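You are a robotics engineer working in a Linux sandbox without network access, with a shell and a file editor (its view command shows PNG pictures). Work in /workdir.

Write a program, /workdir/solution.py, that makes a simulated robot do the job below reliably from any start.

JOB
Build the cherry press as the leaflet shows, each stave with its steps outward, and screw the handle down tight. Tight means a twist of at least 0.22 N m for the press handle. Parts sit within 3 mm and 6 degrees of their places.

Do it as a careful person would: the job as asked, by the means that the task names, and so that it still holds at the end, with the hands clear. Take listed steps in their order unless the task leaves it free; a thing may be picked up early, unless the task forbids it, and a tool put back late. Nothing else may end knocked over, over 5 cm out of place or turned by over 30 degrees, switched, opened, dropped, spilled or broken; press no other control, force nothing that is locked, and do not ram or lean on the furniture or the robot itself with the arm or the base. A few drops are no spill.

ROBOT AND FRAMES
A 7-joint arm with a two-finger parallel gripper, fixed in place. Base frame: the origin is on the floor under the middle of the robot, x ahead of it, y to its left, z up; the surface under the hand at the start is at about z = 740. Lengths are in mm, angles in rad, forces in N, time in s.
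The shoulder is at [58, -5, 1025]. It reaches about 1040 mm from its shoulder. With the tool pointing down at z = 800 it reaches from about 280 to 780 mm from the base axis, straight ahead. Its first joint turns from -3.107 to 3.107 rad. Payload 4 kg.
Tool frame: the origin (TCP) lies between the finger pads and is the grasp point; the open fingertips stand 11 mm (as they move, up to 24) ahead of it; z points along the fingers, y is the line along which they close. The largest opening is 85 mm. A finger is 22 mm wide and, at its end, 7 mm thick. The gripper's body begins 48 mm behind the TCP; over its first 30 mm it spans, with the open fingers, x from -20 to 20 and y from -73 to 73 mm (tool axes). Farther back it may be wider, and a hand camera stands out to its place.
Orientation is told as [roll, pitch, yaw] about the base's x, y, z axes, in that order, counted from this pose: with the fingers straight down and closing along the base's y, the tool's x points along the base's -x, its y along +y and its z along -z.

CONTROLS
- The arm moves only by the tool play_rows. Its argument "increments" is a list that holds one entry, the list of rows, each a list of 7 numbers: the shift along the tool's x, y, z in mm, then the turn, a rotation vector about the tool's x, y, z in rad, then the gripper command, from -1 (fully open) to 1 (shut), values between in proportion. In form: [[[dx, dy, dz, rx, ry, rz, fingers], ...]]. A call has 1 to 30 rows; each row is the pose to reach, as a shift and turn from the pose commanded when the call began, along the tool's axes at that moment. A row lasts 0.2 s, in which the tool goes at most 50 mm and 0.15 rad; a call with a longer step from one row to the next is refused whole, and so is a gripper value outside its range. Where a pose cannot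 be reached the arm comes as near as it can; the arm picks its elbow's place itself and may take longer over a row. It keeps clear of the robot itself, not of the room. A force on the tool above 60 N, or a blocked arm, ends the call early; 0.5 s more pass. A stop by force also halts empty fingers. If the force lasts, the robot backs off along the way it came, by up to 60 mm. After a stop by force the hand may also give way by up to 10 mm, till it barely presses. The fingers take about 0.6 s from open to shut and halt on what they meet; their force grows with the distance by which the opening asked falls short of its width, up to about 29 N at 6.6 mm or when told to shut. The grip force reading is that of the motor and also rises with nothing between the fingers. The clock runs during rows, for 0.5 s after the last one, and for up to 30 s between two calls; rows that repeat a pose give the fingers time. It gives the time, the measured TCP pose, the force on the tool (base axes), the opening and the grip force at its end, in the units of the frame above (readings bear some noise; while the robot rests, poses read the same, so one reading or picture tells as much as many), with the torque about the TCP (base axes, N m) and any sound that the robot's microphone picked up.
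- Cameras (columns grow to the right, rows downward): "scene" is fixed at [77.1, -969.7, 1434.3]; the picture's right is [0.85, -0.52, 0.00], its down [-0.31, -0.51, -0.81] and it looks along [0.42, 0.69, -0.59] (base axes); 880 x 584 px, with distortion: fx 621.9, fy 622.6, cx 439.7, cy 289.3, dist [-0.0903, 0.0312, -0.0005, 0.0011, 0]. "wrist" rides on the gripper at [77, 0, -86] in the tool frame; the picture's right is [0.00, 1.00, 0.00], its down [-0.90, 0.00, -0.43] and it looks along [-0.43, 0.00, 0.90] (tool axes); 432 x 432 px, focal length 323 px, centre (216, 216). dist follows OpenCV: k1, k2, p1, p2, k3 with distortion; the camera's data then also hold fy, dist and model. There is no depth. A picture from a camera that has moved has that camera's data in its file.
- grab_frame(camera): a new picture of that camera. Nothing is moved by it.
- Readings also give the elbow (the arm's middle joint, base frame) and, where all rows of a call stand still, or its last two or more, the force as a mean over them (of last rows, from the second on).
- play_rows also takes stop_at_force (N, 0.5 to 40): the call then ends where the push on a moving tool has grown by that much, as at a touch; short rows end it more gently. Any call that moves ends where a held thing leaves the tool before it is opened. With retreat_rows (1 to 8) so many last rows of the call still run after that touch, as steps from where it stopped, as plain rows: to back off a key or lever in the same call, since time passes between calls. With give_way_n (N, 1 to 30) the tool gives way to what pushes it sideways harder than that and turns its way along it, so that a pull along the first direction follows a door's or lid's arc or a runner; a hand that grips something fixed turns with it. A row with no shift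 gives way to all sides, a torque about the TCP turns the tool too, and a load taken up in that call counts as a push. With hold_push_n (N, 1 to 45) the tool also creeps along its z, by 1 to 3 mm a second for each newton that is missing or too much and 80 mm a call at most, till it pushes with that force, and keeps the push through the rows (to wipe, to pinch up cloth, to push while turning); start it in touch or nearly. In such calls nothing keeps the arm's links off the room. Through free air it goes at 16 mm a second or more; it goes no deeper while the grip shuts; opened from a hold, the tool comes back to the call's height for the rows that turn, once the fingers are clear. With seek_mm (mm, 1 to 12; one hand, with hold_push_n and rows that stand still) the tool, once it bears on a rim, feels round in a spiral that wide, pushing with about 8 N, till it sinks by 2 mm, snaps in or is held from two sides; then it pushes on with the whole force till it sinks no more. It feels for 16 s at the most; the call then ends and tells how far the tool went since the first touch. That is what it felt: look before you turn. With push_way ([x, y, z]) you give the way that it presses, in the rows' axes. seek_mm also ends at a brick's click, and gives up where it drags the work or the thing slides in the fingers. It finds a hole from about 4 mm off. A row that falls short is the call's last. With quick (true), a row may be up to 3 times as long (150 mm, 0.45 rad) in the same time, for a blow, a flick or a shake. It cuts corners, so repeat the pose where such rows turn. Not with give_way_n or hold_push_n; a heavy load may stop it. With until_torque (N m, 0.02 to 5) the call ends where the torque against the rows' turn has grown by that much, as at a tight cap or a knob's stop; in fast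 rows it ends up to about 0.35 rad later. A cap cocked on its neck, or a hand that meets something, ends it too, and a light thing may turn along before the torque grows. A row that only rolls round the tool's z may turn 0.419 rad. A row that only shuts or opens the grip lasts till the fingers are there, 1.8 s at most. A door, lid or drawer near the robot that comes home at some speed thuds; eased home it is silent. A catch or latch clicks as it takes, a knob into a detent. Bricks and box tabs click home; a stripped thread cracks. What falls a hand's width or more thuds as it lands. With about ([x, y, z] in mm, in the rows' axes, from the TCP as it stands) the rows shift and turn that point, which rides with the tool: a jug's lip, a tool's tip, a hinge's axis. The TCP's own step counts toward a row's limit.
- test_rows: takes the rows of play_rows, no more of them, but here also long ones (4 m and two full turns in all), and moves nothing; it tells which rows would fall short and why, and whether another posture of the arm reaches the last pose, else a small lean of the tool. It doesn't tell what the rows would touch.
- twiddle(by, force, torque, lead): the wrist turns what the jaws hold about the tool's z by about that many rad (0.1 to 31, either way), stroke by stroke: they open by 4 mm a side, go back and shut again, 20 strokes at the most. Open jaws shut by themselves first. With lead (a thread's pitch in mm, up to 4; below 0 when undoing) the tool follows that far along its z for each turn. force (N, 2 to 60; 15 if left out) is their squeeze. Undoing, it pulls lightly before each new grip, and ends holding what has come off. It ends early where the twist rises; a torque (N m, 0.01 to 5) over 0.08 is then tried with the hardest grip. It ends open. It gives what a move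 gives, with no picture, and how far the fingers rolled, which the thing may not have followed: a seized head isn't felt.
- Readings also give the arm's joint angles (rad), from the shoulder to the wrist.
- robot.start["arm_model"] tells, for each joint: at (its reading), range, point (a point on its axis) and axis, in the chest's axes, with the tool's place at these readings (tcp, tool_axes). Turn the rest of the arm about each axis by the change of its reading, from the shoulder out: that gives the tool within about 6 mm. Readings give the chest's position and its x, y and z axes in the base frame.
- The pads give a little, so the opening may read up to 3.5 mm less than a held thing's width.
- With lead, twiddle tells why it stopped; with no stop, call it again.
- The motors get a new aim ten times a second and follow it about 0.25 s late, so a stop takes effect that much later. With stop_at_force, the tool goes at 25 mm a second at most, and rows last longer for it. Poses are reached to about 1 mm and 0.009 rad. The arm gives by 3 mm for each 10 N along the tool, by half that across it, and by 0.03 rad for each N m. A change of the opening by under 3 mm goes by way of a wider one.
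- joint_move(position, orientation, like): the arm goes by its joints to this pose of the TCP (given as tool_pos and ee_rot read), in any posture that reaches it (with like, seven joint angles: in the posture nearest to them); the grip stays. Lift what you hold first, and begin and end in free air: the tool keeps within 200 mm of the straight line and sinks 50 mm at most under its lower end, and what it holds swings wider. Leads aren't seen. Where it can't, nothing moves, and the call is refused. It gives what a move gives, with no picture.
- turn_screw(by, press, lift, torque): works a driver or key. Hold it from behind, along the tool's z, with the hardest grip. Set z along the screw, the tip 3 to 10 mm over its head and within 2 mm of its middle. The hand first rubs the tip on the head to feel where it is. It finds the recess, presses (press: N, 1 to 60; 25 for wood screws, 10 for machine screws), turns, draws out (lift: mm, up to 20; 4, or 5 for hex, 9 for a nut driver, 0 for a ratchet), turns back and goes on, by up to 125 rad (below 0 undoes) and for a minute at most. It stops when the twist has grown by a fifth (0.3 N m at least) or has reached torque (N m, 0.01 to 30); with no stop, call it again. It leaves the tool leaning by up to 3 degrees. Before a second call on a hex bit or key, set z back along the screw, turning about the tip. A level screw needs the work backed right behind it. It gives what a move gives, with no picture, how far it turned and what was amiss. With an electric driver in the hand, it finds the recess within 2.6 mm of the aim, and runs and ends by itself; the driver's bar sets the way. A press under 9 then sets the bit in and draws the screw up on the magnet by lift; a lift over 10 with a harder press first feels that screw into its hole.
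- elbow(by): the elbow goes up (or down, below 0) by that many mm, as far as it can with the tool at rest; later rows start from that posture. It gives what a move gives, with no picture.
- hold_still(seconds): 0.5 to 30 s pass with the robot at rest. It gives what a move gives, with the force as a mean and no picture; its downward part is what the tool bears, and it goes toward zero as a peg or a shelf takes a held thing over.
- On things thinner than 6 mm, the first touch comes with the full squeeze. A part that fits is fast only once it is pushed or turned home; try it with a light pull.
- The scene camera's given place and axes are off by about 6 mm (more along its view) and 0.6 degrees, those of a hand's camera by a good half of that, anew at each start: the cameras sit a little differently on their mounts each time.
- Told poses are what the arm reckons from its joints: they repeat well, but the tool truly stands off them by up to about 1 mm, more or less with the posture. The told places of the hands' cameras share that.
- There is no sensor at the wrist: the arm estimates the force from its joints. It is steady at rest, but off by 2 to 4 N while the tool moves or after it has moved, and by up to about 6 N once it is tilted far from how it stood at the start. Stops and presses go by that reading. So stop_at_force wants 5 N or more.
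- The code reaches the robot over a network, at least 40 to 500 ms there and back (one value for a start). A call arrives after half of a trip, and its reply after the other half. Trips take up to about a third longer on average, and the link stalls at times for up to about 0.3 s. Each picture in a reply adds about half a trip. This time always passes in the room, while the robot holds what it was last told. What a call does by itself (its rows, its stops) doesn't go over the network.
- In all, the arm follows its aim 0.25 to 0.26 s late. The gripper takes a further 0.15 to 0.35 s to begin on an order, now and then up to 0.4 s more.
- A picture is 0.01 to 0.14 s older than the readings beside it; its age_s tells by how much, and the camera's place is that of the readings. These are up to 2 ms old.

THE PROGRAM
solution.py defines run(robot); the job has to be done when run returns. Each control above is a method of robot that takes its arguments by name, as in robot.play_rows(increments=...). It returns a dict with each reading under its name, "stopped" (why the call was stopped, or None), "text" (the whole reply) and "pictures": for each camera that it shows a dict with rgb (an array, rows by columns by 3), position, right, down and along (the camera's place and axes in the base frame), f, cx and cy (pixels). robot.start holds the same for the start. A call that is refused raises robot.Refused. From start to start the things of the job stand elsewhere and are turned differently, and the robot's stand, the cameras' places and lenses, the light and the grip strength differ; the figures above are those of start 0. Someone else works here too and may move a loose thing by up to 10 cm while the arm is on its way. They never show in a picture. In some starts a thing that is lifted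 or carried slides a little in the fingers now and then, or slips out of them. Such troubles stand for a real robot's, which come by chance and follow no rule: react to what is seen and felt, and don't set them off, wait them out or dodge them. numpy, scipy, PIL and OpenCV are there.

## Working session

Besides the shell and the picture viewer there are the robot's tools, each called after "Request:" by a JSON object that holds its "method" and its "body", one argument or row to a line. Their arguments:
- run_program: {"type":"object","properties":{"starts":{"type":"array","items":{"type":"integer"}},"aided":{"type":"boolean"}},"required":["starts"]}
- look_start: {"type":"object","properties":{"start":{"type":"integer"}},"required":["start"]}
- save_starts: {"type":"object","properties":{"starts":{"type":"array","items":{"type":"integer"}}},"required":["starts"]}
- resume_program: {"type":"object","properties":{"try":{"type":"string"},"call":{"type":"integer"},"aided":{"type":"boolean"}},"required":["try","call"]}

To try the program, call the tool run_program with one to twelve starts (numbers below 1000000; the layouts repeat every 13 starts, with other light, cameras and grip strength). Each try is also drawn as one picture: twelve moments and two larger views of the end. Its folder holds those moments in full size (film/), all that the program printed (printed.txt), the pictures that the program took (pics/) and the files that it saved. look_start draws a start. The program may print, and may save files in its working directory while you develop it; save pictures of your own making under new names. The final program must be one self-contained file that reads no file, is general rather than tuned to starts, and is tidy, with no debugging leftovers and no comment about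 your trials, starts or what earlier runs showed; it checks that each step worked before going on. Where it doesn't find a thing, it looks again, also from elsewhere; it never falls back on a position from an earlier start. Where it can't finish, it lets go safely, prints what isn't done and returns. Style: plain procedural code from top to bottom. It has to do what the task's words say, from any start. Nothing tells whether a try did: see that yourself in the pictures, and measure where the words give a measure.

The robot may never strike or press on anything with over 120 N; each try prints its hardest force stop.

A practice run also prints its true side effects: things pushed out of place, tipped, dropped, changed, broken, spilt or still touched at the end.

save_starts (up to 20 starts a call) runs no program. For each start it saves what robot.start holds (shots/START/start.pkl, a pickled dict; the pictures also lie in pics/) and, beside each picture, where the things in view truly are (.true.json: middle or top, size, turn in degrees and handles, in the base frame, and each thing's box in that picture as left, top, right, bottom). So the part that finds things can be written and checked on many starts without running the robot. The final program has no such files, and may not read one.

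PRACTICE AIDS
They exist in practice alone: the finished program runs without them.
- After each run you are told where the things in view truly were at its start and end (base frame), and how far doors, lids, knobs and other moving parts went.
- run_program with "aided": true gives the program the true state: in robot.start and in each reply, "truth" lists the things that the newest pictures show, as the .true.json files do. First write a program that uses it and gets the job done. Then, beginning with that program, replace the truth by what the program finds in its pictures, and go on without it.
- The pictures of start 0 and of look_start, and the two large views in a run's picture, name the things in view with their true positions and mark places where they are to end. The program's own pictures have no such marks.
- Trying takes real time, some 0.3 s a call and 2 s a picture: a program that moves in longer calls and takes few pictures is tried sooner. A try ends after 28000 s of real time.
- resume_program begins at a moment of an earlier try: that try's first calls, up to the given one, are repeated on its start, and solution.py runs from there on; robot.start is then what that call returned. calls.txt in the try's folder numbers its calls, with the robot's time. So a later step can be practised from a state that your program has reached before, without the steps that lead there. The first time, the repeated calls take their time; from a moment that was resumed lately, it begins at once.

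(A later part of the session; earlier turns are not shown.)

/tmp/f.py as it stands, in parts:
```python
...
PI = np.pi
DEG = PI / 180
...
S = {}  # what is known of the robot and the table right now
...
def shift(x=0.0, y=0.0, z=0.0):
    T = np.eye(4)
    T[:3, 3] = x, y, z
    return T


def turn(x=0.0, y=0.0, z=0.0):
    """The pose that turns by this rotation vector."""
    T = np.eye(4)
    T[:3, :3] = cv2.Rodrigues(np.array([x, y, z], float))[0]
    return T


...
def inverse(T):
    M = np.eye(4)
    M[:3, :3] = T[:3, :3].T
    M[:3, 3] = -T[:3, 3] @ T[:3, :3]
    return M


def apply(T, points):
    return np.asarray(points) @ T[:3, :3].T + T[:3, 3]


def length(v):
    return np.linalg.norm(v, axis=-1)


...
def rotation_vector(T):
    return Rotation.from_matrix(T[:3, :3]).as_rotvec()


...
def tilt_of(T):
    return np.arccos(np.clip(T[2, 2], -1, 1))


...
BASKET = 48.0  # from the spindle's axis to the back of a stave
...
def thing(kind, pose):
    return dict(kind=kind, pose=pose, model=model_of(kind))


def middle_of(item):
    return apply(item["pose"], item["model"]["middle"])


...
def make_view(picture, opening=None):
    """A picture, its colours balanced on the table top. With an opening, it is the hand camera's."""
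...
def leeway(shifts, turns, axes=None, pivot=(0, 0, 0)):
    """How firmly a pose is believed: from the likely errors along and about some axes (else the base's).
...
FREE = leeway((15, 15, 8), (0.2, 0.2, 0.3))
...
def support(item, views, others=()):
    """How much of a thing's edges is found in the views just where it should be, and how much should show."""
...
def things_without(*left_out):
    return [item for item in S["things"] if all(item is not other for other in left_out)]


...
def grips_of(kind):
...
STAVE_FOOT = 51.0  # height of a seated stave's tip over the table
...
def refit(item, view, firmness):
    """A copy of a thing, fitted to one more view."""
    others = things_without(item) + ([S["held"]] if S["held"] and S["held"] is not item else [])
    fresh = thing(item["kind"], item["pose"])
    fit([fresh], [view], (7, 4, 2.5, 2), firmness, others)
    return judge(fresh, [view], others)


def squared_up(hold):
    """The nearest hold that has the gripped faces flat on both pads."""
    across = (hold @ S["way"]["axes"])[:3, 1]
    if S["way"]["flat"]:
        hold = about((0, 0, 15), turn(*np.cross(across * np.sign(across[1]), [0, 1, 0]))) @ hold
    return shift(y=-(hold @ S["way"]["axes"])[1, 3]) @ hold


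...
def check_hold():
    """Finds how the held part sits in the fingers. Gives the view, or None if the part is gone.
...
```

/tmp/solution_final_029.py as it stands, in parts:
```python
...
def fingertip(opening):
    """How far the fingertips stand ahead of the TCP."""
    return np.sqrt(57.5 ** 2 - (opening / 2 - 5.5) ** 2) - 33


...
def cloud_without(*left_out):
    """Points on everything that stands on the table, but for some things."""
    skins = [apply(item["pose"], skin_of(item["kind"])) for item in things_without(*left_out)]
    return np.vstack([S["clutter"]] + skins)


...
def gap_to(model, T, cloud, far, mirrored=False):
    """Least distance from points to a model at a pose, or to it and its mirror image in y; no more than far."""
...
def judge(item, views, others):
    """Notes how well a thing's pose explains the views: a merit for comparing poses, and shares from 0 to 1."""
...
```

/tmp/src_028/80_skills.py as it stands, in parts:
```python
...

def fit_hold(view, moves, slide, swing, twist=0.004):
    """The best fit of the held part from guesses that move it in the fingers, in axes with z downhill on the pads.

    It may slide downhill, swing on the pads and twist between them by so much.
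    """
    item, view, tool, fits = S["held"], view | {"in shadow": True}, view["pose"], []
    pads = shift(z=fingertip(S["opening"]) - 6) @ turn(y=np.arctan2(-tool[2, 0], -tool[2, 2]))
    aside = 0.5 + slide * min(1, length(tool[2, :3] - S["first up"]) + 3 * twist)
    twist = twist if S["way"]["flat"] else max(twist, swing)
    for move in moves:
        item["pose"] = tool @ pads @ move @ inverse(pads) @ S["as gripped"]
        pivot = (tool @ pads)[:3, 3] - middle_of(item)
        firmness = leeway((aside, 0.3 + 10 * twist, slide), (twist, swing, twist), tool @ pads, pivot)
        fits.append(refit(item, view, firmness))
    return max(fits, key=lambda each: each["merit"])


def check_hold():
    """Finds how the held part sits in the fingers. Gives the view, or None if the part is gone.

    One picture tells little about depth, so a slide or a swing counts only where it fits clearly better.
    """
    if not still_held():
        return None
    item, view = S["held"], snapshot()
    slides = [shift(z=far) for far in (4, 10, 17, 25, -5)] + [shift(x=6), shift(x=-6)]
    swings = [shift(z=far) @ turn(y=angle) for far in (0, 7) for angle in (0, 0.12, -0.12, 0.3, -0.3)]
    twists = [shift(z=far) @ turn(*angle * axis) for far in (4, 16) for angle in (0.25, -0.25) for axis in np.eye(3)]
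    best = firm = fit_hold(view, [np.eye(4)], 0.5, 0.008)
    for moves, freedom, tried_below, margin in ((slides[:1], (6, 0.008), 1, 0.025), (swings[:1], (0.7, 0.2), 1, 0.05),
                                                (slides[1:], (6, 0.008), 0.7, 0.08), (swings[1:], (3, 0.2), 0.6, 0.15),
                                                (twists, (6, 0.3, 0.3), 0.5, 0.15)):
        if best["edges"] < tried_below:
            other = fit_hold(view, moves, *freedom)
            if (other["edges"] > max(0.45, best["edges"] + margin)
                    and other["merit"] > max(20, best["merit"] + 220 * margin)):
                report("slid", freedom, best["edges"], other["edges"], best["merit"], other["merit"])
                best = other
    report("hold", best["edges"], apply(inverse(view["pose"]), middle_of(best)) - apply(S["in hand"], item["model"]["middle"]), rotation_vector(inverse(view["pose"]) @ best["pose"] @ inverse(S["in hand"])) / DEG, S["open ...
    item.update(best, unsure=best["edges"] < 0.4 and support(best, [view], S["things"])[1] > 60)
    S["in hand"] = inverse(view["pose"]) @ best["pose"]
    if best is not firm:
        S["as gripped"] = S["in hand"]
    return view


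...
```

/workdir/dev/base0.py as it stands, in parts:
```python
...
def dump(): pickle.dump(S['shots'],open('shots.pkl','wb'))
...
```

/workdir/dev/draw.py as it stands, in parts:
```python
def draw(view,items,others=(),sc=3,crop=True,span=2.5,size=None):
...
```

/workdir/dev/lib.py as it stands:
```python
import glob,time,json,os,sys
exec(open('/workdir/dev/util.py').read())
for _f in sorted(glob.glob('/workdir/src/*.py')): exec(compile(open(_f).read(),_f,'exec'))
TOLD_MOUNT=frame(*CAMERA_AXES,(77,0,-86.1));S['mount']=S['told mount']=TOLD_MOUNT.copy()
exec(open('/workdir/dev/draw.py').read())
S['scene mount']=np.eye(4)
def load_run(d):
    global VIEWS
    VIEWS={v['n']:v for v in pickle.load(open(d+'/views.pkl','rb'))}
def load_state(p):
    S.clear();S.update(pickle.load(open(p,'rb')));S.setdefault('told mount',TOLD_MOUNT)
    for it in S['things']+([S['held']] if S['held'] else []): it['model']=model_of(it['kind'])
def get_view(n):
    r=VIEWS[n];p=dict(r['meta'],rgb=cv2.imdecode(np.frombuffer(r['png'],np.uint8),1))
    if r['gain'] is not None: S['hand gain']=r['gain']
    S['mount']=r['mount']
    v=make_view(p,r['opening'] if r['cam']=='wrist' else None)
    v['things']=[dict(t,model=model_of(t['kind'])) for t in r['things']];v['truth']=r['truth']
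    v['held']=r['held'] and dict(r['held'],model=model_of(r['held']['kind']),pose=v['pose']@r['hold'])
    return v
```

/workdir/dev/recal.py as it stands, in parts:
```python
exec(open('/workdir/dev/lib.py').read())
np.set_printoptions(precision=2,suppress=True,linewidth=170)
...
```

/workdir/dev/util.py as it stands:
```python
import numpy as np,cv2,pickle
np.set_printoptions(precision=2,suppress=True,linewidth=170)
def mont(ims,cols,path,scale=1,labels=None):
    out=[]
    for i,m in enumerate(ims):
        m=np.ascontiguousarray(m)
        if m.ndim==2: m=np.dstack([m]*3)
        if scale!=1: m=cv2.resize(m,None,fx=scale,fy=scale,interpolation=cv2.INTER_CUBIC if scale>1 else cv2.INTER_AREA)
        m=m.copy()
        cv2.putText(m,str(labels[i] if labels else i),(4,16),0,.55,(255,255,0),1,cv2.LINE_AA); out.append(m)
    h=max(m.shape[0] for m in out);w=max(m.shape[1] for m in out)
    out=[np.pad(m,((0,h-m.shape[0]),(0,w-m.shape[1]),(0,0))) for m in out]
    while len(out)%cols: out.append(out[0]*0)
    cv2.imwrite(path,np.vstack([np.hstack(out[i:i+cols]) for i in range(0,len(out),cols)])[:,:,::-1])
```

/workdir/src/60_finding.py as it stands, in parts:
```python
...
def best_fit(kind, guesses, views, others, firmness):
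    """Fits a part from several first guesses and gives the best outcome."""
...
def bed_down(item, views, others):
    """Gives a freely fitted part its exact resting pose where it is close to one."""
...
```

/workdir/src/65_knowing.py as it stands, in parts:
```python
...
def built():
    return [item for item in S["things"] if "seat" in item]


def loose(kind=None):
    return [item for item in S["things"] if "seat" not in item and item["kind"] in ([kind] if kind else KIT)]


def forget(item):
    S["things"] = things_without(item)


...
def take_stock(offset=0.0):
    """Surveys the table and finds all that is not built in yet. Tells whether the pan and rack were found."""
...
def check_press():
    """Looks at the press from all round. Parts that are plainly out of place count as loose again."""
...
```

```bash
cd /workdir; cat src/65_*.py
```

```text
# ---------------------------------------------------------------- keeping track of the table

def told_mount():
    """Where the robot reckons that its camera sits on the hand: a mean over the readings at a few steps upward."""
    places = []
    for _ in range(10):
        play([shift(z=2) @ S["aim"]] * 4)
        picture = S["robot"].grab_frame(camera="wrist")["pictures"]["wrist"]
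        places.append(apply(inverse(S["tool"]), picture["position"]))
    return frame(*CAMERA_AXES, np.mean(places, 0))


def begin(robot):
    S.clear()
    S.update(robot=robot, fingers=-1.0, held=None, tight=False, things=[], clutter=np.zeros((0, 3)))
    S["scene mount"] = np.eye(4)
    note(robot.start)
    S["aim"] = S["tool"]
    learn_arm(robot.start)
    S["mount"] = S["told mount"] = told_mount()
    report("told mount", S["mount"][:3, 3] * 10)
    glide(shift(z=max(5, 1120 - S["tool"][2, 3])) @ S["tool"])
    for height in (45, 0, 100):
        T = shift(z=height) @ survey_pose(heading(S["tool"][:2, 3] - S["shoulder"][:2]), False)
        if swing_to(joints_for(T)):
            break


def built():
    return [item for item in S["things"] if "seat" in item]


def loose(kind=None):
    return [item for item in S["things"] if "seat" not in item and item["kind"] in ([kind] if kind else KIT)]


def forget(item):
    S["things"] = things_without(item)


def set_pose(item, pose):
    """Notes a thing's new pose; what is built in goes along with the pan."""
    item["pose"] = pose
    for part in built():
        part["pose"] = S["pan"]["pose"] @ part["seat"]


def landmarks(item):
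    """A few points spread over a thing."""
    skin = skin_of(item["kind"])
    points = apply(item["pose"], skin[::len(skin) // 25])
    return points - points.mean(0) + middle_of(item)


def look_around(points, distance, slants, ignore=(), twist=0.0):
    """Pictures of some points from different sides, one for each slant."""
    views = []
    for slant in slants:
        view = look_at(points, distance, slant, views, ignore, twist)
        views += [view] if view else []
    return views


def is_at(item, pose):
    """Tells whether a part, as it was seen, fills a place that it cannot sink below."""
    model = item["model"]
    offset = middle_of(item) - apply(pose, model["middle"])
    corners = apply(inverse(pose) @ shift(*-offset) @ item["pose"], model["hull"])
    square = distance_to(model, corners).max() < 0.075 * model["radius"]
    return square and length(offset[:2]) < 3 and -5 < offset[2] < 2.5


def claim_seat(item, seen):
    """Counts a part as built in if it has been seen in one of the places that are due. Tells whether it is."""
    for target in press_goals(item["kind"]):
        if item["kind"] != "handle" and seen["edges"] > 0.42 and is_at(seen, target["pose"]):
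            item.update(seat=target["seat"], pose=target["pose"])
    return "seat" in item


def calibrate(views):
    """Finds the hand camera's true mount, and the way the pan is turned, from views with the hand turned every way.

    The fingertips count too: they are what all the views have in common.
    """
    pan, aloft = S["pan"], shift(z=2000)
    close = look_around(apply(pan["pose"], cylinder(70, 60, 80, 8)), 270, (27, 27, 14, 40, 27), [pan], twist=6)
    tones = np.median([view["tones"] for view in close + views], 0)
    common = views[0] | {"tones": tones, "pose": aloft, "of fingers": True}
    sure = [item for item in S["things"] if item["edges"] > 0.7 and abs(lowest(item["model"], item["pose"])) < 0.2]
    sure = [pan] + [item for item in sure if item["kind"] in ("rack", "wide hoop", "block", "plunger")]
    fit(sure, close + views, (5, 3), FLAT, S["things"], "mount")
    turns = [pan["pose"] @ turn(z=angle * DEG) for angle in range(0, 360, 15)]
    pan.update(best_fit("pan", turns, close[2:] + views_of(middle_of(pan), views, 1), things_without(pan), FLAT))
    tips = dict(kind="hand", pose=aloft, model=fingertip_model(), firmness=FIXED)
    fit(sure + [tips], close + views + 20 * [common], (7, 3, 2, 2), FLAT, S["things"], "mount")


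def take_stock(offset=0.0):
    """Surveys the table and finds all that is not built in yet. Tells whether the pan and rack were found."""
    back_out(85)
    scene, *views = survey(offset)
    first = "rack" not in S
    if first:
        map_table([scene] + views)
        S["things"] = []
        for kind in ("pan", "rack"):
            item = find(kind, views, S["table middle"], S["table half"], S["things"])
            if item is None:
                return False
            S[kind] = item
            S["things"].append(item)
            fit(S["things"], views, (8, 6, 4, 3, 2), mount="mount")
            judge(item, views, S["things"])
    S["things"] = things_without(*loose())
    missing = list(KIT)
    for item in built():
        missing.remove(item["kind"])
    for kind in missing:
        item = find(kind, views, S["table middle"], S["table half"], S["things"])
        S["things"] += [item] if item else []
    if first:
        fit(S["things"], [scene], (12, 8, 5, 3), FIXED, mount="scene mount")
    map_clutter([scene] + views)
    if first:
        calibrate(views)
    return True


def inspect(item):
    """Looks closely at a loose part and those around it. Tells whether the part is still about."""
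    kind, place, views = item["kind"], middle_of(item), []
    back_out(max(48, S["opening"]))
    for slant in (20, 35, 35):
        view = look_at(landmarks(item), 140 + 1.3 * item["model"]["radius"], slant, views, [item])
        views += [view] if view else []
        if len(views) < 2:
            continue
        others = things_without(item)
        fresh = bed_down(best_fit(kind, [item["pose"]], views, others, FREE), views, others)
        if claim_seat(item, fresh):
            return True
        if fresh["edges"] < GOOD[kind]:
            again = find_anyhow(kind, views, place, 130, others)
            report("again", fresh, again)
            fresh = again if again and again["edges"] > fresh["edges"] and again["merit"] > fresh["merit"] else fresh
        if not is_real(fresh, others):
            forget(item)
            return False
        moved = length(middle_of(fresh) - middle_of(item))
        item.update(fresh)
        if claim_seat(item, fresh) or fresh["edges"] >= GOOD[kind] and moved < 25:
            break
    if len(views) >= 2:
        review_neighbours(item, views)
        look_for_strays(views, middle_of(item), 110)
    return True


def review_neighbours(item, views):
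    """Brings the places of the rack and the loose parts that these views show up to date."""
    if sum(support(S["rack"], [view], S["things"])[1] > 80 for view in views) >= 2:
        firmness = leeway((1, 1, 0.05), (1e-4, 1e-4, 0.005))
        rack = best_fit("rack", [S["rack"]["pose"]], views, things_without(S["rack"]), firmness)
        if rack["edges"] > 0.75:
            report("rack", rack["edges"], middle_of(rack) - middle_of(S["rack"]))
            set_pose(S["rack"], rack["pose"])
    for other in loose():
        shown = [view for view in views if project(view, landmarks(other))[1].all()]
        if other is item or len(shown) < 2 or support(other, shown, S["things"])[1] < 60:
            continue
        rest = things_without(other)
        fresh = best_fit(other["kind"], [other["pose"]], shown, rest, FREE)
        if fresh["edges"] < 0.5:
            other["edges"] = fresh["edges"]
            fresh = find(other["kind"], views, middle_of(other), 130, rest)
        if fresh and fresh["edges"] > 0.6:
            other.update(bed_down(fresh, shown, rest))


def look_for_strays(views, centre, half):
    """Looks in some views for the parts that are missing or in doubt."""
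    for kind in dict.fromkeys(KIT):
        weakest = min(loose(kind), key=lambda item: item["edges"], default=None)
        missing = sum(item["kind"] == kind for item in S["things"]) < KIT.count(kind)
        if missing or weakest and weakest["edges"] < 0.55:
            stray = find(kind, views, centre, half, S["things"])
            if stray and stray["edges"] > 0.6:
                S["things"] = things_without(None if missing else weakest) + [stray]


def relocate(fixture):
    """Finds the pan or the rack again, at most once for each part that is carried. Tells whether it looked."""
    if fixture["kind"] in S["found again"]:
        return False
    S["found again"].append(fixture["kind"])
    kind, views = fixture["kind"], look_around(landmarks(fixture), 380, (14, 27, 27), [fixture])
    others = things_without(fixture, *built() * (kind == "pan"))
    if len(views) >= 2:
        best = best_fit(kind, [fixture["pose"]], views, things_without(fixture), FLAT)
        if best["edges"] < 0.6:
            elsewhere = find(kind, views, middle_of(fixture), 150, others)
            best = elsewhere if elsewhere and elsewhere["edges"] > best["edges"] else best
        report("relocate", kind, best["edges"], middle_of(best) - middle_of(fixture))
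        set_pose(fixture, best["pose"])
    return True


def recover(kind, place):
    """Looks for a lost part around a place, then in and around the pan."""
    back_out(70)
    for centre in (place, S["pan"]["pose"][:3, 3]):
        points = cylinder(50, 20, 100, 6) + (centre[0], centre[1], TABLE)
        views = look_around(points, 290, (0, 35, 35), S["things"])
        item = find_anyhow(kind, views, centre, 180, S["things"]) if len(views) >= 2 else None
        report("recover", kind, centre, item)
        if item and item["edges"] > 0.5:
            S["things"].append(dict(item, moved=True))
            return


def check_press():
    """Looks at the press from all round. Parts that are plainly out of place count as loose again."""
    views = look_around(apply(S["pan"]["pose"], cylinder(60, 80, 190, 6)), 260, (27, 40, 40), S["things"])
    pan = thing("pan", S["pan"]["pose"])
    fit([pan], views, (5, 3, 2), leeway((3, 3, 0.05), (1e-4, 1e-4, 0.03)), things_without(S["pan"]))
    set_pose(S["pan"], pan["pose"])
    for item in built():
        others, seen = things_without(item), thing(item["kind"], item["pose"])
        if support(item, views, others)[1] > 60:
            fit([seen], views, (4, 2.5, 2), leeway((1, 1, 1), (0.02, 0.02, 0.02)), others)
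            report("check", judge(seen, views, others), support(item, views, others)[1], middle_of(seen) - middle_of(item), is_at(seen, item["pose"]))
            if judge(seen, views, others)["edges"] < 0.3 or not is_at(seen, item["pose"]):
                report("redo", item)
                del item["seat"]
```

```bash
cd /workdir; sed -n '/^def survey_pose/,/^def map_table/p' src/60_*.py; sed -n '/^def judge/,/^def bed_down/p' src/60_*.py | head -70; cat dev/draw.py; ls runs/029_start194/pics/*.png | sed 's/.*\///' | sort -n | head -32 | tr '\n' ' '; ls runs/029_start194/pics/*.png | sed 's/.*\///' | sort -n | awk -F_ '$1>640 && $1<700' | tr '\n' ' '
```

```text
def survey_pose(bearing, far):
    radius, lean = (690, 0.68) if far else (400, 0.42)
    return shift(*S["shoulder"][:2]) @ turn(z=bearing) @ shift(radius, 0, 1075) @ turn(y=PI - lean) @ turn(z=PI)


def survey(offset=0.0):
    """A picture of the scene camera, then pictures from high over all of the table that the arm can reach."""
    views, visited = [scene_view()], set()
    while True:
        ground = table_points(views) - S["shoulder"][:2]
        wanted = []
        for step, far in itertools.product(range(-7, 8), (False, True)):
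            spot = (830 if far else 470) * turn(z=step * 0.34 + offset)[:2, 0]
            if (step, far) not in visited and (step == 0 or np.sum(length(ground - spot) < 130) > 40):
                wanted.append((step, far))
        if not wanted:
            return views
        step, far = min(wanted, key=lambda stop: (stop[0], stop[1] == stop[0] % 2))
        visited.add((step, far))
        if travel(survey_pose(step * 0.34 + offset, far)):
            views.append(snapshot())

def judge(item, views, others):
    """Notes how well a thing's pose explains the views: a merit for comparing poses, and shares from 0 to 1."""
    seen, due = support(item, views, others)
    colour, good, bad, area = COLOUR[item["kind"]], 0.0, 0.0, 0.0
    near = [other for other in others if other is not item and length(middle_of(other) - middle_of(item)) < 250]
    alike = [other for other in near if COLOUR[other["kind"]] == colour]
    for view in views:
        pixels = np.argwhere(cover(view, [item]) & ~cover(view, alike + fingers_in(view)))
        step = 1 + len(pixels) // 700
        rows, columns = pixels[::step][trace([item] + near, *rays_through(view, pixels[::step, ::-1]))[1] < 1].T
        good += step * colour_map(view, colour)[rows, columns].sum()
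        bad += 0 if item["kind"] in SHINY else step * colour_map(view, "green")[rows, columns].sum()
        area += step * len(rows)
    item.update(merit=1.6 * seen - 0.6 * due + (good - 2 * bad) / 60, edges=seen / (due + 5), colour=good / (area + 50))
    return item


def stave_guesses(place, yaw):
    """Flat or on edge, either way round, level or propped up at one end."""
    slopes = [(0, 0), (0, 16), (0.24, 0), (-0.24, 0)]
    return [laid("stave", turn(y=pitch) @ rest, place, yaw + flip, lift)
            for k, rest in enumerate(RESTS["stave"]) for pitch, lift in slopes[:4 if k < 2 else 1] for flip in (0, PI)]


def is_real(item, others):
    """Tells whether a judged fit is good enough to be believed, and is not one of the others over again."""
    if any(other["kind"] == item["kind"] and length(middle_of(other) - middle_of(item)) < 6 for other in others):
        return False
    edges = item["edges"]
    return edges > (0.2 if item["kind"] == "pan" else 0.42) and item["colour"] > (0.1 if edges > 0.7 else 0.3)


def best_fit(kind, guesses, views, others, firmness):
    """Fits a part from several first guesses and gives the best outcome."""
    places = np.array(guesses)[:, :2, 3]
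    near = [other for other in others if length(middle_of(other)[:2] - places).min() < other["model"]["radius"] + 150]
    items = [thing(kind, T) for T in guesses]
    coarse = max(5.0, 2400 / length(camera_of(views[0])[:3, 3] - middle_of(items[0])))
    for spans, keep in (((coarse, 0.6 * coarse), 5), ((4, 2.5), 1)):
        for item in items:
            fit([item], views, spans, firmness, near)
        items = sorted((judge(item, views, near) for item in items), key=lambda item: -item["merit"])[:keep]
    if kind == "stave":
        for axis in np.eye(3):
            items.append(thing(kind, items[0]["pose"] @ about((0, 7, 53.5), turn(*axis * PI))))
            fit(items[-1:], views, (0.8 * coarse, 4, 2.5), firmness, near)
            judge(items[-1], views, near)
    return max(items, key=lambda item: item["merit"])


def find_lugs(hoop, views, others):
    """Turns a fitted hoop about its axis to where its lugs show best."""
    lugs = build(SHAPES[hoop["kind"]]()[1:])
    poses = [hoop["pose"] @ turn(z=angle * DEG) for angle in np.arange(0, 180, 1.5)]
    hoop["pose"] = max(poses, key=lambda pose: support(hoop | dict(model=lugs, pose=pose), views)[0])
    fit([hoop], views, (3, 2), FLAT, others)


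def has_fallen(item):
    return item["kind"] != "stave" and tilt_of(item["pose"]) > 1


def plainest_pose(kind, T):
    """Of the poses in which a part would look the same, the one that is nearest to one of its rests."""
    spins = [turn(z=angle * DEG) for angle in range(0, 360, 3 if kind in ("plunger", "collar") else 180)]
    flips = [UPRIGHT, about(model_of(kind)["middle"], OVER)] if kind in REVERSIBLE else [UPRIGHT]
    ups = np.array(RESTS.get(kind, [UPRIGHT]))[:, 2, :3]
    return max((T @ flip @ spin for flip in flips for spin in spins), key=lambda pose: max(ups @ pose[2, :3]))


def draw(view,items,others=(),sc=3,crop=True,span=2.5,size=None):
    ms=[]
    for it in items:
        e=visible_edges(it,view,list(items)+[o for o in others if all(o is not i for i in items)])
        if e is not None: ms.append(match_edges(it,view,e,span))
    im=np.clip(view['rgb']*1.2,0,255).astype(np.uint8);o=np.zeros(2,int)
    if ms and crop:
        p=np.vstack([m['pixels'] for m in ms]);o=np.maximum(p.min(0)-12,0).astype(int);e=(p.max(0)+12).astype(int);im=im[o[1]:e[1],o[0]:e[0]]
    if size: sc=size/max(im.shape[:2])
    im=cv2.resize(im,None,fx=sc,fy=sc,interpolation=cv2.INTER_CUBIC)
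    for m in ms:
        for p,d,f in zip(m['pixels'],m['miss'],m['found']):
            q=((p-o+.5)*sc-.5)*16
            cv2.circle(im,(int(q[0]),int(q[1])),14,(0,255,255) if f>.5 and abs(d)<1 else (255,0,255),-1,cv2.LINE_AA,4)
    return im
NAMES={'cherry press pan':'pan','oak stave':'stave','wide hoop':'wide hoop','narrow hoop':'narrow hoop','pressing plunger':'plunger','spacer block':'block','thrust collar':'collar','press handle':'handle'}
def versus(it,truth):
    c=[t for t in truth if NAMES.get(t['name'])==it['kind']]
    s='%-6s e%.2f c%.2f'%(it['kind'][:6],it.get('edges',0),it.get('colour',0))
    if not c: return s+' at %s'%middle_of(it).round()
    t=min(c,key=lambda t:length(t['centre']-middle_of(it)));d=middle_of(it)-t['centre']
    per=360 if it['kind'] in('stave','pan') else 1e-3 if it['kind'] in('plunger','collar') else 180
    return s+' (%d,%d) d[%.1f %.1f %.1f] yaw %.1f tilt %.1f/%d up%.1f'%(*t['centre'][:2],*d,(heading(it['pose'][:,0])/DEG-t['yaw']+per/2)%per-per/2,tilt_of(it['pose'])/DEG,t['tilt'],it['pose'][2,1])
000_scene.png 000_wrist.png 002_wrist.png 004_wrist.png 006_wrist.png 009_wrist.png 011_wrist.png 013_wrist.png 015_wrist.png 018_wrist.png 020_wrist.png 022_wrist.png 026_scene.png 028_wrist.png 031_wrist.png 033_wrist.png 035_wrist.png 038_wrist.png 040_wrist.png 042_wrist.png 045_wrist.png 047_wrist.png 050_wrist.png 052_wrist.png 055_wrist.png 058_wrist.png 062_wrist.png 065_wrist.png 070_wrist.png 073_wrist.png 078_wrist.png 081_wrist.png 641_wrist.png 643_wrist.png 646_wrist.png 650_wrist.png 653_wrist.png 655_wrist.png 658_wrist.png 661_wrist.png 664_wrist.png 669_wrist.png 673_wrist.png 677_wrist.png 679_wrist.png 682_wrist.png 684_wrist.png 688_wrist.png 691_wrist.png 695_wrist.png 698_wrist.png 
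```

```bash
cd /workdir; cat > dev/re194.py <<'E'
exec(open('/workdir/dev/lib.py').read())
import pickle
d='/workdir/runs/029_start194/pics/'
def pic(n,cam='wrist'):
    j=json.load(open(d+f'{n:03d}_{cam}.json')); j['rgb']=cv2.imread(d+f'{n:03d}_{cam}.png')[...,::-1].copy(); return j
def V(n,op): return make_view(pic(n),op)
def report(*w): print(*[np.round(x,2) if isinstance(x,(float,np.ndarray,np.floating)) else (x['kind'] if isinstance(x,dict) else x) for x in w])
E
cat > /tmp/a.py <<'E'
exec(open('/workdir/dev/re194.py').read())
load_state('runs/028_start181/state_'+sorted(f[-8:] for f in glob.glob('runs/028_start181/state_*'))[0])
for k in ('rack','pan'): S.pop(k)
S['mount']=S['told mount']=TOLD_MOUNT.copy();S['scene mount']=np.eye(4)
back_out=lambda *a: True
survey=lambda o=0:[make_view(pic(26,'scene'))]+[V(n,85) for n in (28,31,33,35,38,40,42,45,47,50,52,55)]
look_around=lambda *a,**k:[V(n,85) for n in (58,62,65,70,73)]
take_stock()
for it in S['things']: print(it['kind'],middle_of(it).round(1),round(it['edges'],2))
print((inverse(TOLD_MOUNT)@S['mount'])[:3,3],rotation_vector(inverse(TOLD_MOUNT)@S['mount'])/DEG)
S.pop('robot',None)
pickle.dump(dict(S),open('/tmp/s194.pkl','wb'))
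E
grep -n grab runs/029_start194/calls.txt | sed -n 10,34p | awk '{printf "%s/%s ",$1,$2}'; for n in 052 055 058 062 065 070 073 078 081; do python3 -c "
import json;j=json.load(open('runs/029_start194/pics/${n}_wrist.json'));print($n if 0 else '$n',j['position'],j['along'])" 2>/dev/null || python3 -c "
import json;j=json.load(open('runs/029_start194/pics/${n}_wrist.json'));print('$n',j['position'],j['along'])"; done; time python3 /tmp/a.py
```

```text
20:20/14.4 23:23/23.5 25:25/26.7 27:27/29.6 29:29/31.1 31:31/33.9 33:33/36.0 35:35/38.8 37:37/40.7 39:39/43.6 41:41/46.1 43:43/49.7 45:45/51.4 47:47/54.8 49:49/84.9 52:52/91.2 54:54/96.4 57:57/110.3 60:60/115.8 64:64/134.4 66:66/137.3 71:71/154.5 75:75/161.3 79:79/170.0 81:81/172.0 052 [3.3, 431.5, 1184.3] [0.0078, -0.0259, -0.9997]
055 [-29.6, 690.6, 1190.2] [-0.0302, 0.23, -0.9727]
058 [497.5, 508.5, 1055.0] [0.1855, -0.4571, -0.8698]
062 [620.6, 292.8, 1055.2] [-0.2868, 0.4266, -0.8577]
065 [471.7, 249.6, 1021.1] [0.3516, 0.6083, -0.7115]
070 [384.7, 401.4, 1020.8] [0.6933, -0.0394, -0.7195]
073 [669.1, 213.3, 977.1] [-0.4104, 0.622, -0.6669]
078 [257.5, 649.7, 949.1] [-0.3317, 0.1896, -0.9241]
081 [119.5, 613.7, 950.5] [0.2961, 0.4247, -0.8555]
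pan [548.9 392.3 843.7] 0.78
rack [352.6 592.6 748.8] 0.94
plunger [913.6  92.9 790. ] 0.92
wide hoop [580.9 125.3 748. ] 0.8
narrow hoop [730.5 233.1 748. ] 0.82
handle [779.7 -15.8 756.1] 0.83
block [140.3 518.7 748. ] 0.83
block [306.8 392.3 748. ] 0.87
stave [418.3 470.2 748.7] 0.93
stave [340.8 796.3 748.7] 0.89
stave [447.8 226.5 748.7] 0.9
stave [153.7 460.5 748.7] 0.92
stave [228.7 391.7 748.7] 0.93
stave [516.6 700.1 748.7] 0.91
stave [169.5 699.  754.7] 0.9
stave [128.2 642.7 748.7] 0.91
collar [347.2 277.5 746. ] 0.75
[-0.75 -1.13  5.21] [ 0.01  0.07 -0.01]
real	0m39.451s
user	0m58.966s
sys	0m1.602s
```

```bash
cd /workdir; cat > /tmp/b.py <<'E'
exec(open('/workdir/dev/re194.py').read())
load_state('/tmp/s194.pkl')
pan=S['pan']
S['things']=[t for t in S['things'] if t['kind']!='stave']
for k in range(8):
    seat=turn(z=k*PI/4)@shift(0,BASKET,STAVE_FOOT); S['things'].append(dict(thing('stave',pan['pose']@seat),seat=seat))
look_around=lambda *a,**k:[V(n,48) for n in (653,655,658)]
_r=report; report=lambda *a:None
check_press(); report=_r
print(len(built()))
hoop=loose('wide hoop')[0]
vs=[V(661,48),V(664,48)]
hoop.update(bed_down(best_fit('wide hoop',[hoop['pose']],vs,things_without(hoop),FREE),vs,things_without(hoop)))
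print(hoop['edges'],middle_of(hoop))
fresh=refit(hoop,V(669,27),leeway((2,2,.05),(1e-3,1e-3,.03)));print(fresh['edges'],middle_of(fresh))
T=shift(z=-45)@V(673,6)['pose']
forget(hoop)
way=min(grips_of('wide hoop')[:2],key=lambda w:length(apply(hoop['pose']@w['axes'],(80,0,8))-T[:3,3]))
S.update({'held':hoop,'way':way,'first up':T[2,:3],'opening':5.5,'found again':[]})
S['in hand']=S['as gripped']=squared_up(inverse(T)@shift(*(middle_of(fresh)-middle_of(hoop)))@hoop['pose'])
pickle.dump(dict(S),open('/tmp/s194b.pkl','wb'))
ims=[]
for n in (673,677,679,682,684,698,701):
    v=V(n,5.5); snapshot=lambda:v
    print(n,end=' ');check_hold()
    print('   z',middle_of(hoop).round(1),'tilt',round(tilt_of(hoop['pose'])/DEG,1),'due',support(hoop,[v],S['things']),hoop['unsure'])
    ims.append(draw(v,[hoop],S['things'],sc=1,crop=False)[...,::-1])
ims.append(ims[0]*0)
cv2.imwrite('v/a.png',np.vstack([np.hstack(ims[:4]),np.hstack(ims[4:])]))
E
python3 /tmp/b.py
```

```text
8
0.7779396904743942 [581.17 125.84 747.96]
0.7809397319740435 [581.25 125.12 747.9 ]
673 hold 0.81 [-0.55  0.13  0.5 ] [-0.07 -0.36  0.05] 5.5
   z [581.3 125.4 792.2] tilt 0.2 due (np.float64(320.3740995957535), np.float64(393.1949599162871)) False
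677 hold 0.82 [-1.44 -0.13  1.97] [ 0.01 -1.2  -0.08] 5.5
   z [560.3 401.9 976.7] tilt 1.1 due (np.float64(324.5484644532211), np.float64(414.07452332368763)) False
679 hold 0.82 [-0.29  0.03  0.46] [-0.02 -0.19 -0.  ] 5.5
   z [559.9 401.  927.7] tilt 1.2 due (np.float64(319.21425763333804), np.float64(412.2388495105184)) False
682 slid (6, 0.008) 0.66 0.79 109.32 151.46
hold 0.79 [-0.39  0.06  1.02] [-0.    0.69  0.02] 5.5
   z [559.2 401.4 865.6] tilt 0.7 due (np.float64(154.73764771705885), np.float64(212.52332977736296)) False
684 hold 0.85 [ 0.53 -0.1  -0.27] [ 0.02  0.33 -0.03] 5.5
   z [560.2 401.4 833. ] tilt 1.1 due (np.float64(103.65275243496603), np.float64(127.16220343682912)) False
698 hold 0.13 [-0.2   0.   -0.02] [-0.02 -0.19 -0.01] 5.5
   z [559.  401.4 979.4] tilt 0.0 due (np.float64(39.34112375807882), np.float64(403.2278403961548)) True
701 hold 0.01 [-0.42  0.14  0.34] [-0.01 -0.18  0.05] 5.5
   z [682.5  72.9 795.9] tilt 0.0 due (np.float64(3.0351759278333033), np.float64(409.0043020657342)) True
```

View /workdir/v/a.png

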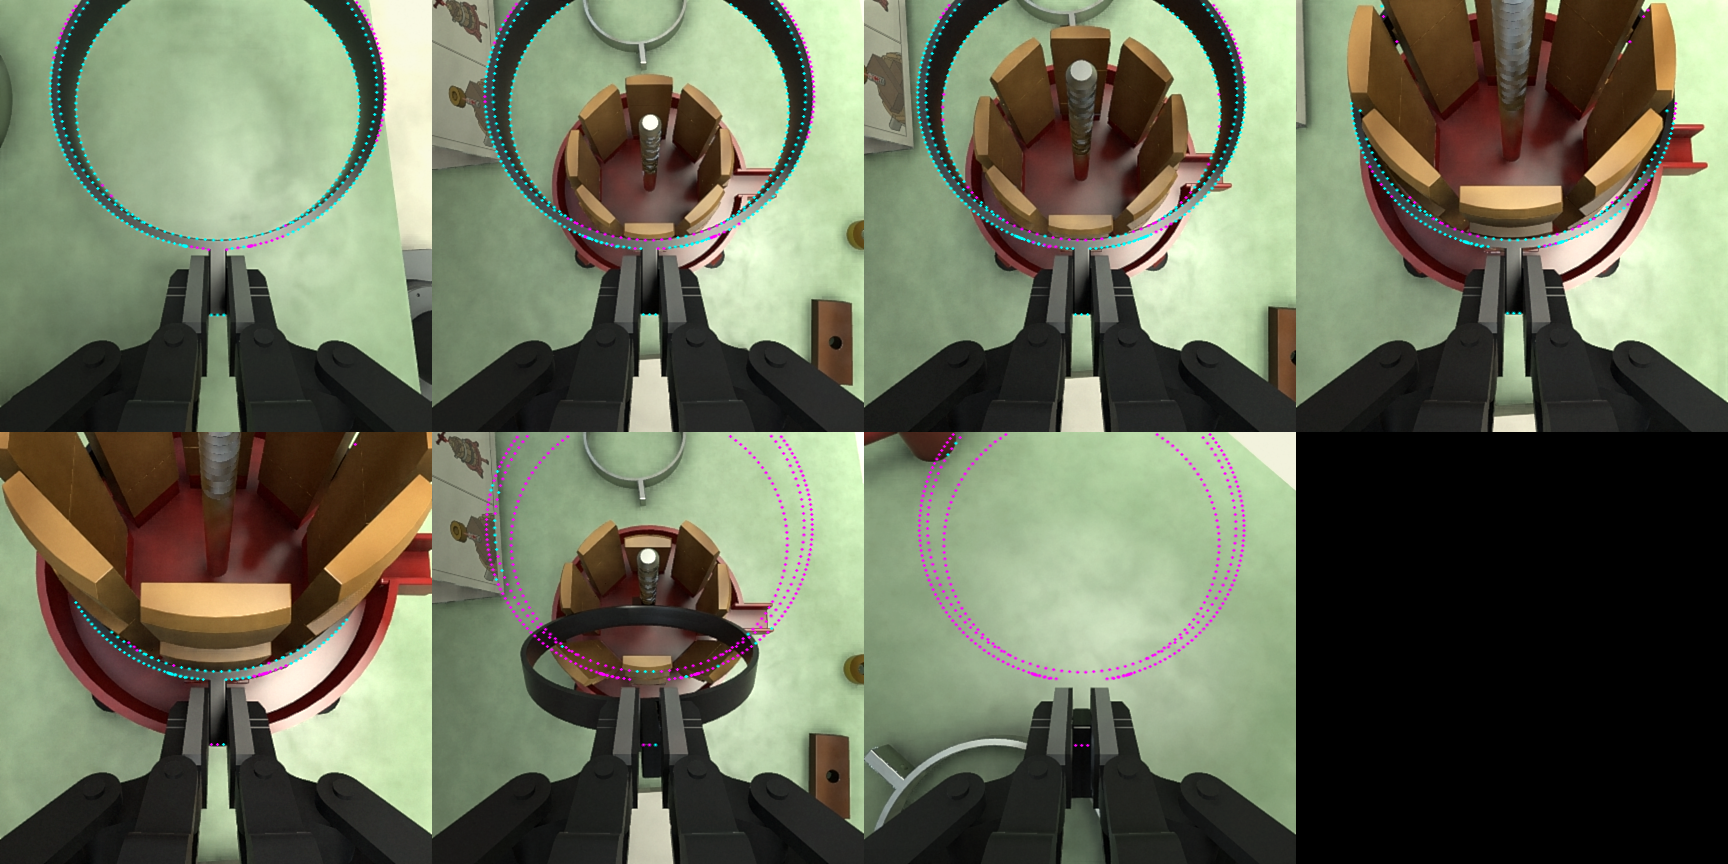

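```bash
cd /workdir; cat dev/harness.py; python3 - <<'E'
import glob,re
for f in sorted(glob.glob('runs/02[278]_*/log.txt')+glob.glob('runs/01[78]_*/log.txt')):
    L=open(f).read().splitlines()
    kind=None;out=[]
    for l in L:
        m=re.search(r' plan (.{0,14})',l)
        if m: kind=m.group(1).split()[0][:7]
        m=re.search(r' hold (\d\.\d*)',l)
        if m and float(m.group(1))<0.4: out.append(f'{l.split()[0]}:{kind}:h{m.group(1)[:4]}')
        m=re.search(r' high (\S+)',l)
        if m: out.append(f'{l.split()[0]}:{kind}:HIGH{m.group(1)[:4]}')
        if ' aside' in l: out.append(f'{l.split()[0]}:{kind}:ASIDE')
        if ' redo' in l: out.append(f'{l.split()[0]}:REDO')
    if out: print(f[5:17],' '.join(out)[:400])
E
```

```text
# ======== dev harness
import pickle, time, base64, zlib, traceback
np.set_printoptions(precision=1, suppress=True, linewidth=170)
NAMES={'cherry press pan':'pan','oak stave':'stave','wide hoop':'wide hoop','narrow hoop':'narrow hoop','pressing plunger':'plunger','spacer block':'block','thrust collar':'collar','press handle':'handle'}
D = dict(n=0, truth=[], views=[], log=[], t0=time.time(), calls=[])
CAP = 6000
def _strip(o):
    return {k: v for k, v in o.items() if k != 'model'}
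def _state():
    memo = {}
    def c(o):
        if isinstance(o, dict):
            if id(o) not in memo:
                memo[id(o)] = {}
                memo[id(o)].update({k: c(v) for k, v in o.items() if k not in ('model', 'robot')})
            return memo[id(o)]
        if isinstance(o, list): return [c(v) for v in o]
        return o
    return c(S)
def _restore(st):
    S.clear(); S.update(st)
    for it in S['things'] + ([S['held']] if S['held'] else []): it['model'] = model_of(it['kind'])
class Spy:
    def __init__(s, r): s.r = r; s.start = r.start; s.Refused = r.Refused
    def __getattr__(s, name):
        f = getattr(s.r, name)
        def g(**kw):
            if time.time() - D['t0'] > CAP: raise TimeoutError('dev cap')
            out = f(**kw); D['n'] += 1
            if out.get('truth'): D['truth'] = out['truth']['things'] if isinstance(out['truth'], dict) else out['truth']
            D['calls'].append((D['n'], name, {k: v for k, v in kw.items()}, {k: v for k, v in out.items() if k != 'pictures'}))
            if name == 'grab_frame':
                p = out['pictures'][kw['camera']]
                D['views'].append(dict(n=D['n'], cam=kw['camera'], meta={k: v for k, v in p.items() if k != 'rgb'}, opening=S.get('opening'),
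                    things=[_strip(t) for t in S.get('things', [])], held=S.get('held') and _strip(S['held']), hold=S.get('in hand'), mount=S.get('mount'), gain=S.get('hand gain'), truth=D['truth'], png=cv2.imencode('.png', p['rgb'])[1].tobytes()))
            elif out.get('stopped') or 'sound' in out.get('text', ''):
                report('  !', name, out.get('stopped'), out.get('sound') or out.get('sounds') or '')
            return out
        return g
def _vs(it):
    s = '%s e%.2f at%s' % (it['kind'], it.get('edges', 0), middle_of(it).round())
    c = [t for t in D['truth'] if NAMES.get(t['name']) == it['kind']]
    if c:
        t = min(c, key=lambda t: length(t['centre'] - middle_of(it))); s += ' d%s tilt %.0f/%d' % (middle_of(it) - t['centre'], tilt_of(it['pose']) / DEG, t['tilt'])
    return s
def _fmt(w):
    if isinstance(w, dict) and 'kind' in w: return _vs(w)
    if isinstance(w, (float, np.floating)): return '%.3g' % w
    if isinstance(w, tuple): return '(' + ' '.join(map(_fmt, w)) + ')'
    return str(w)
def report(*words):
    with open('log.txt', 'a') as f: f.write('%d %s\n' % (D['n'], ' '.join(map(_fmt, words))))
def checkpoint():
    pickle.dump(_state(), open('state_%04d.pkl' % D['n'], 'wb')); report('== checkpoint', 'clock', S['reply']['clock'], 'real %.0f cpu %.0f' % (time.time() - D['t0'], time.process_time()))
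_run = run
def run(robot):
    spy = Spy(robot)
    try:
        if RESUME:
            _restore(pickle.loads(zlib.decompress(base64.b64decode(RESUME[1])))); D['n'] = RESUME[0]; S['robot'] = spy
            note(spy.hold_still(seconds=0.5))
        dev_main(spy)
    except Exception:
        print(traceback.format_exc()[-60:]); report(traceback.format_exc())
    finally:
        checkpoint()
        pickle.dump(D['views'], open('views.pkl', 'wb')); pickle.dump(D['calls'], open('calls.pkl', 'wb'))
        print('calls', D['n'], 'real %.0f cpu %.0f' % (time.time() - D['t0'], time.process_time()))
017_start118 112:stave:HIGH12.9 129:stave:HIGH13.7 326:stave:ASIDE 372:stave:ASIDE 396:stave:ASIDE 420:stave:ASIDE 444:stave:ASIDE 527:stave:ASIDE 680:stave:ASIDE 701:stave:ASIDE
017_start120 745:collar:ASIDE 772:collar:ASIDE 796:collar:ASIDE
017_start121 335:stave:h0.05
017_start122 738:collar:ASIDE
017_start123 52:stave:ASIDE 729:block:ASIDE 782:collar:ASIDE 807:collar:ASIDE 831:collar:ASIDE
017_start125 392:stave:HIGH8.36 405:stave:ASIDE
017_start126 332:stave:h0.18 332:stave:ASIDE 722:stave:HIGH11.6 742:stave:HIGH11.6 751:stave:HIGH11.9 755:stave:ASIDE
017_start127 799:stave:h0.27 799:stave:ASIDE 803:stave:h0.36 805:stave:h0.35 807:stave:h0.36 880:stave:ASIDE
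017_start128 611:wide:HIGH47
017_start129 896:collar:ASIDE
018_start136 55:stave:ASIDE
018_start137 231:stave:h0.15 231:stave:ASIDE 234:stave:h0.08 236:stave:h0.08 238:stave:h0.03
018_start138 862:handle:h0.14 865:handle:h0.15 867:handle:h0.16 869:handle:h0.19 888:handle:h0.14 891:handle:h0.14 893:handle:h0.17 895:handle:h0.19 929:handle:h0.17 932:handle:h0.17 934:handle:h0.19 936:handle:h0.21 972:handle:h0.14 975:handle:h0.15 977:handle:h0.15 979:handle:h0.22 1088:handle:h0.15 1091:handle:h0.16 1093:handle:h0.16 1095:handle:h0.16 1114:handle:h0.14 1117:handle:h0.16 1119:handle:h0.15 11
022_start152 311:stave:HIGH10.8 761:wide:h0.11 763:wide:h0.14
022_start154 547:stave:HIGH10.6
028_start186 301:stave:HIGH10.6
028_start187 750:handle:h0.39
028_start188 74:stave:ASIDE
```

Request:
{"method": "save_starts", "body": {
  "starts": [194]
}}

```text
shots/194: start.pkl, pics/000_scene.true.json, pics/000_wrist.true.json
```

```bash
cd /workdir
python3 - <<'E'
import re
def sub(f,a,b):
    s=open(f).read(); assert s.count(a)==1,(f,a,s.count(a)); open(f,'w').write(s.replace(a,b))
K='src/80_skills.py'
sub(K,'''def fit_hold(view, moves, slide, swing, twist=0.004):
    """The best fit of the held part from guesses that move it in the fingers, in axes with z downhill on the pads.

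    It may slide downhill, swing on the pads and twist between them by so much.
    """
    item, view, tool, fits = S["held"], view | {"in shadow": True}, view["pose"], []
    pads = shift(z=fingertip(S["opening"]) - 6) @ turn(y=np.arctan2(-tool[2, 0], -tool[2, 2]))
    aside =''','''def pad_axes(tool):
    """Axes between the pads, in those of the tool, with z downhill on the pads."""
    return shift(z=fingertip(S["opening"]) - 6) @ turn(y=np.arctan2(-tool[2, 0], -tool[2, 2]))


def moved_in_hand(tool, move):
    """The held part's pose after a move in the pads' axes."""
    return tool @ pad_axes(tool) @ move @ inverse(pad_axes(tool)) @ S["as gripped"]


def wide_swings(view):
    """Of all the swings that the held part may have made on the pads, the few that suit a view best."""
    def promise(move):
        guess = judge(thing(S["held"]["kind"], moved_in_hand(view["pose"], move)), [view], S["things"])
        return guess["edges"] + guess["colour"]
    moves = [shift(z=far) @ turn(y=angle) for far in (0, 7) for angle in np.arange(-1.6, 1.6, 0.05)]
    return sorted(moves, key=promise)[-6:]


def fit_hold(view, moves, slide, swing, twist=0.004):
    """The best fit of the held part from guesses that move it in the fingers.

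    It may slide downhill, swing on the pads and twist between them by so much.
    """
    item, view, tool, pads, fits = S["held"], view | {"in shadow": True}, view["pose"], pad_axes(view["pose"]), []
    aside =''')
sub(K,'''        item["pose"] = tool @ pads @ move @ inverse(pads) @ S["as gripped"]
''','''        item["pose"] = moved_in_hand(tool, move)
''')
sub(K,'''                best = other
    report("hold"''','''                best = other
    if best["edges"] < 0.4:
        other = fit_hold(view, wide_swings(view), 6, 0.3, 0.3)
        report("wide swing", best["edges"], other["edges"], other["merit"])
        best = other if other["edges"] > 0.6 and other["merit"] > 60 else best
    report("hold"''')
E
cat > /tmp/c.py <<'E'
exec(open('/workdir/dev/re194.py').read())
ims=[]
for seq in ((688,),(691,),(695,),(698,),(698,701),(744,),(744,750),(750,)):
    load_state('/tmp/s194b.pkl');hoop=S['held']
    for n in seq:
        v=V(n,5.5); snapshot=lambda:v;t=time.time()
        print(n,end=' ');check_hold()
        print('   z',middle_of(hoop).round(1),'tilt',round(tilt_of(hoop['pose'])/DEG,1),hoop['unsure'],round(time.time()-t,1),'gap',gap_to(hoop['model'],hoop['pose'],cloud_without(),50))
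    ims.append(draw(v,[hoop],S['things'],sc=1,crop=False)[...,::-1])
cv2.imwrite('v/a.png',np.vstack([np.hstack(ims[:4]),np.hstack(ims[4:])]))
E
python3 /tmp/c.py
```

```text
688 wide swing 0.17 0.78 165.08
hold 0.78 [-57.43   0.05  38.45] [ -0.14 -48.78   0.01] 5.5
   z [ 573.8  351.8 1022.3] tilt 71.8 False 3.5 gap 28.542862
691 wide swing 0.2 0.83 199.82
hold 0.83 [-57.74   1.01  38.37] [ -0.84 -48.99   0.43] 5.5
   z [ 476.5  348.1 1007.7] tilt 63.3 False 3.2 gap 30.566757
695 wide swing 0.15 0.77 175.88
hold 0.77 [-58.75  -0.57  38.63] [  0.64 -49.65  -0.17] 5.5
   z [ 508.7  465.6 1007.4] tilt 63.6 False 3.3 gap 21.667397
698 wide swing 0.14 0.54 79.94
hold 0.14 [ 0.13 -0.25  0.26] [ 0.03 -0.08 -0.09] 5.5
   z [559.3 401.4 983.6] tilt 1.0 True 3.8 gap 27.81738
698 wide swing 0.14 0.54 79.94
hold 0.14 [ 0.13 -0.25  0.26] [ 0.03 -0.08 -0.09] 5.5
   z [559.3 401.4 983.6] tilt 1.0 True 3.7 gap 27.81738
701 wide swing 0.0 0.0 -525.81
hold 0.0 [-0.1   0.24 -0.27] [-0.03  0.1   0.09] 5.5
   z [682.7  72.7 800.8] tilt 0.8 True 2.2 gap 35.07285
744 slid (3, 0.2) 0.41 0.8 -135.79 202.66
hold 0.8 [-3.41  0.04  3.74] [ 0.01 -8.25  0.02] 5.5
   z [541.7 419.1 973. ] tilt 5.7 False 1.0 gap 19.201078
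744 slid (3, 0.2) 0.41 0.8 -135.79 202.66
hold 0.8 [-3.41  0.04  3.74] [ 0.01 -8.25  0.02] 5.5
   z [541.7 419.1 973. ] tilt 5.7 False 1.0 gap 19.201078
750 wide swing 0.18 0.8 218.67
hold 0.8 [-44.63   0.04  26.91] [  0.12 -39.6   -0.01] 5.5
   z [548.6 414.3 929.9] tilt 39.1 False 3.7 gap -2.4895716
750 wide swing 0.16 0.8 215.21
hold 0.8 [-48.04   0.08  30.65] [  0.12 -47.85   0.  ] 5.5
   z [548.6 414.3 929.9] tilt 39.2 False 3.6 gap -2.4897552
```

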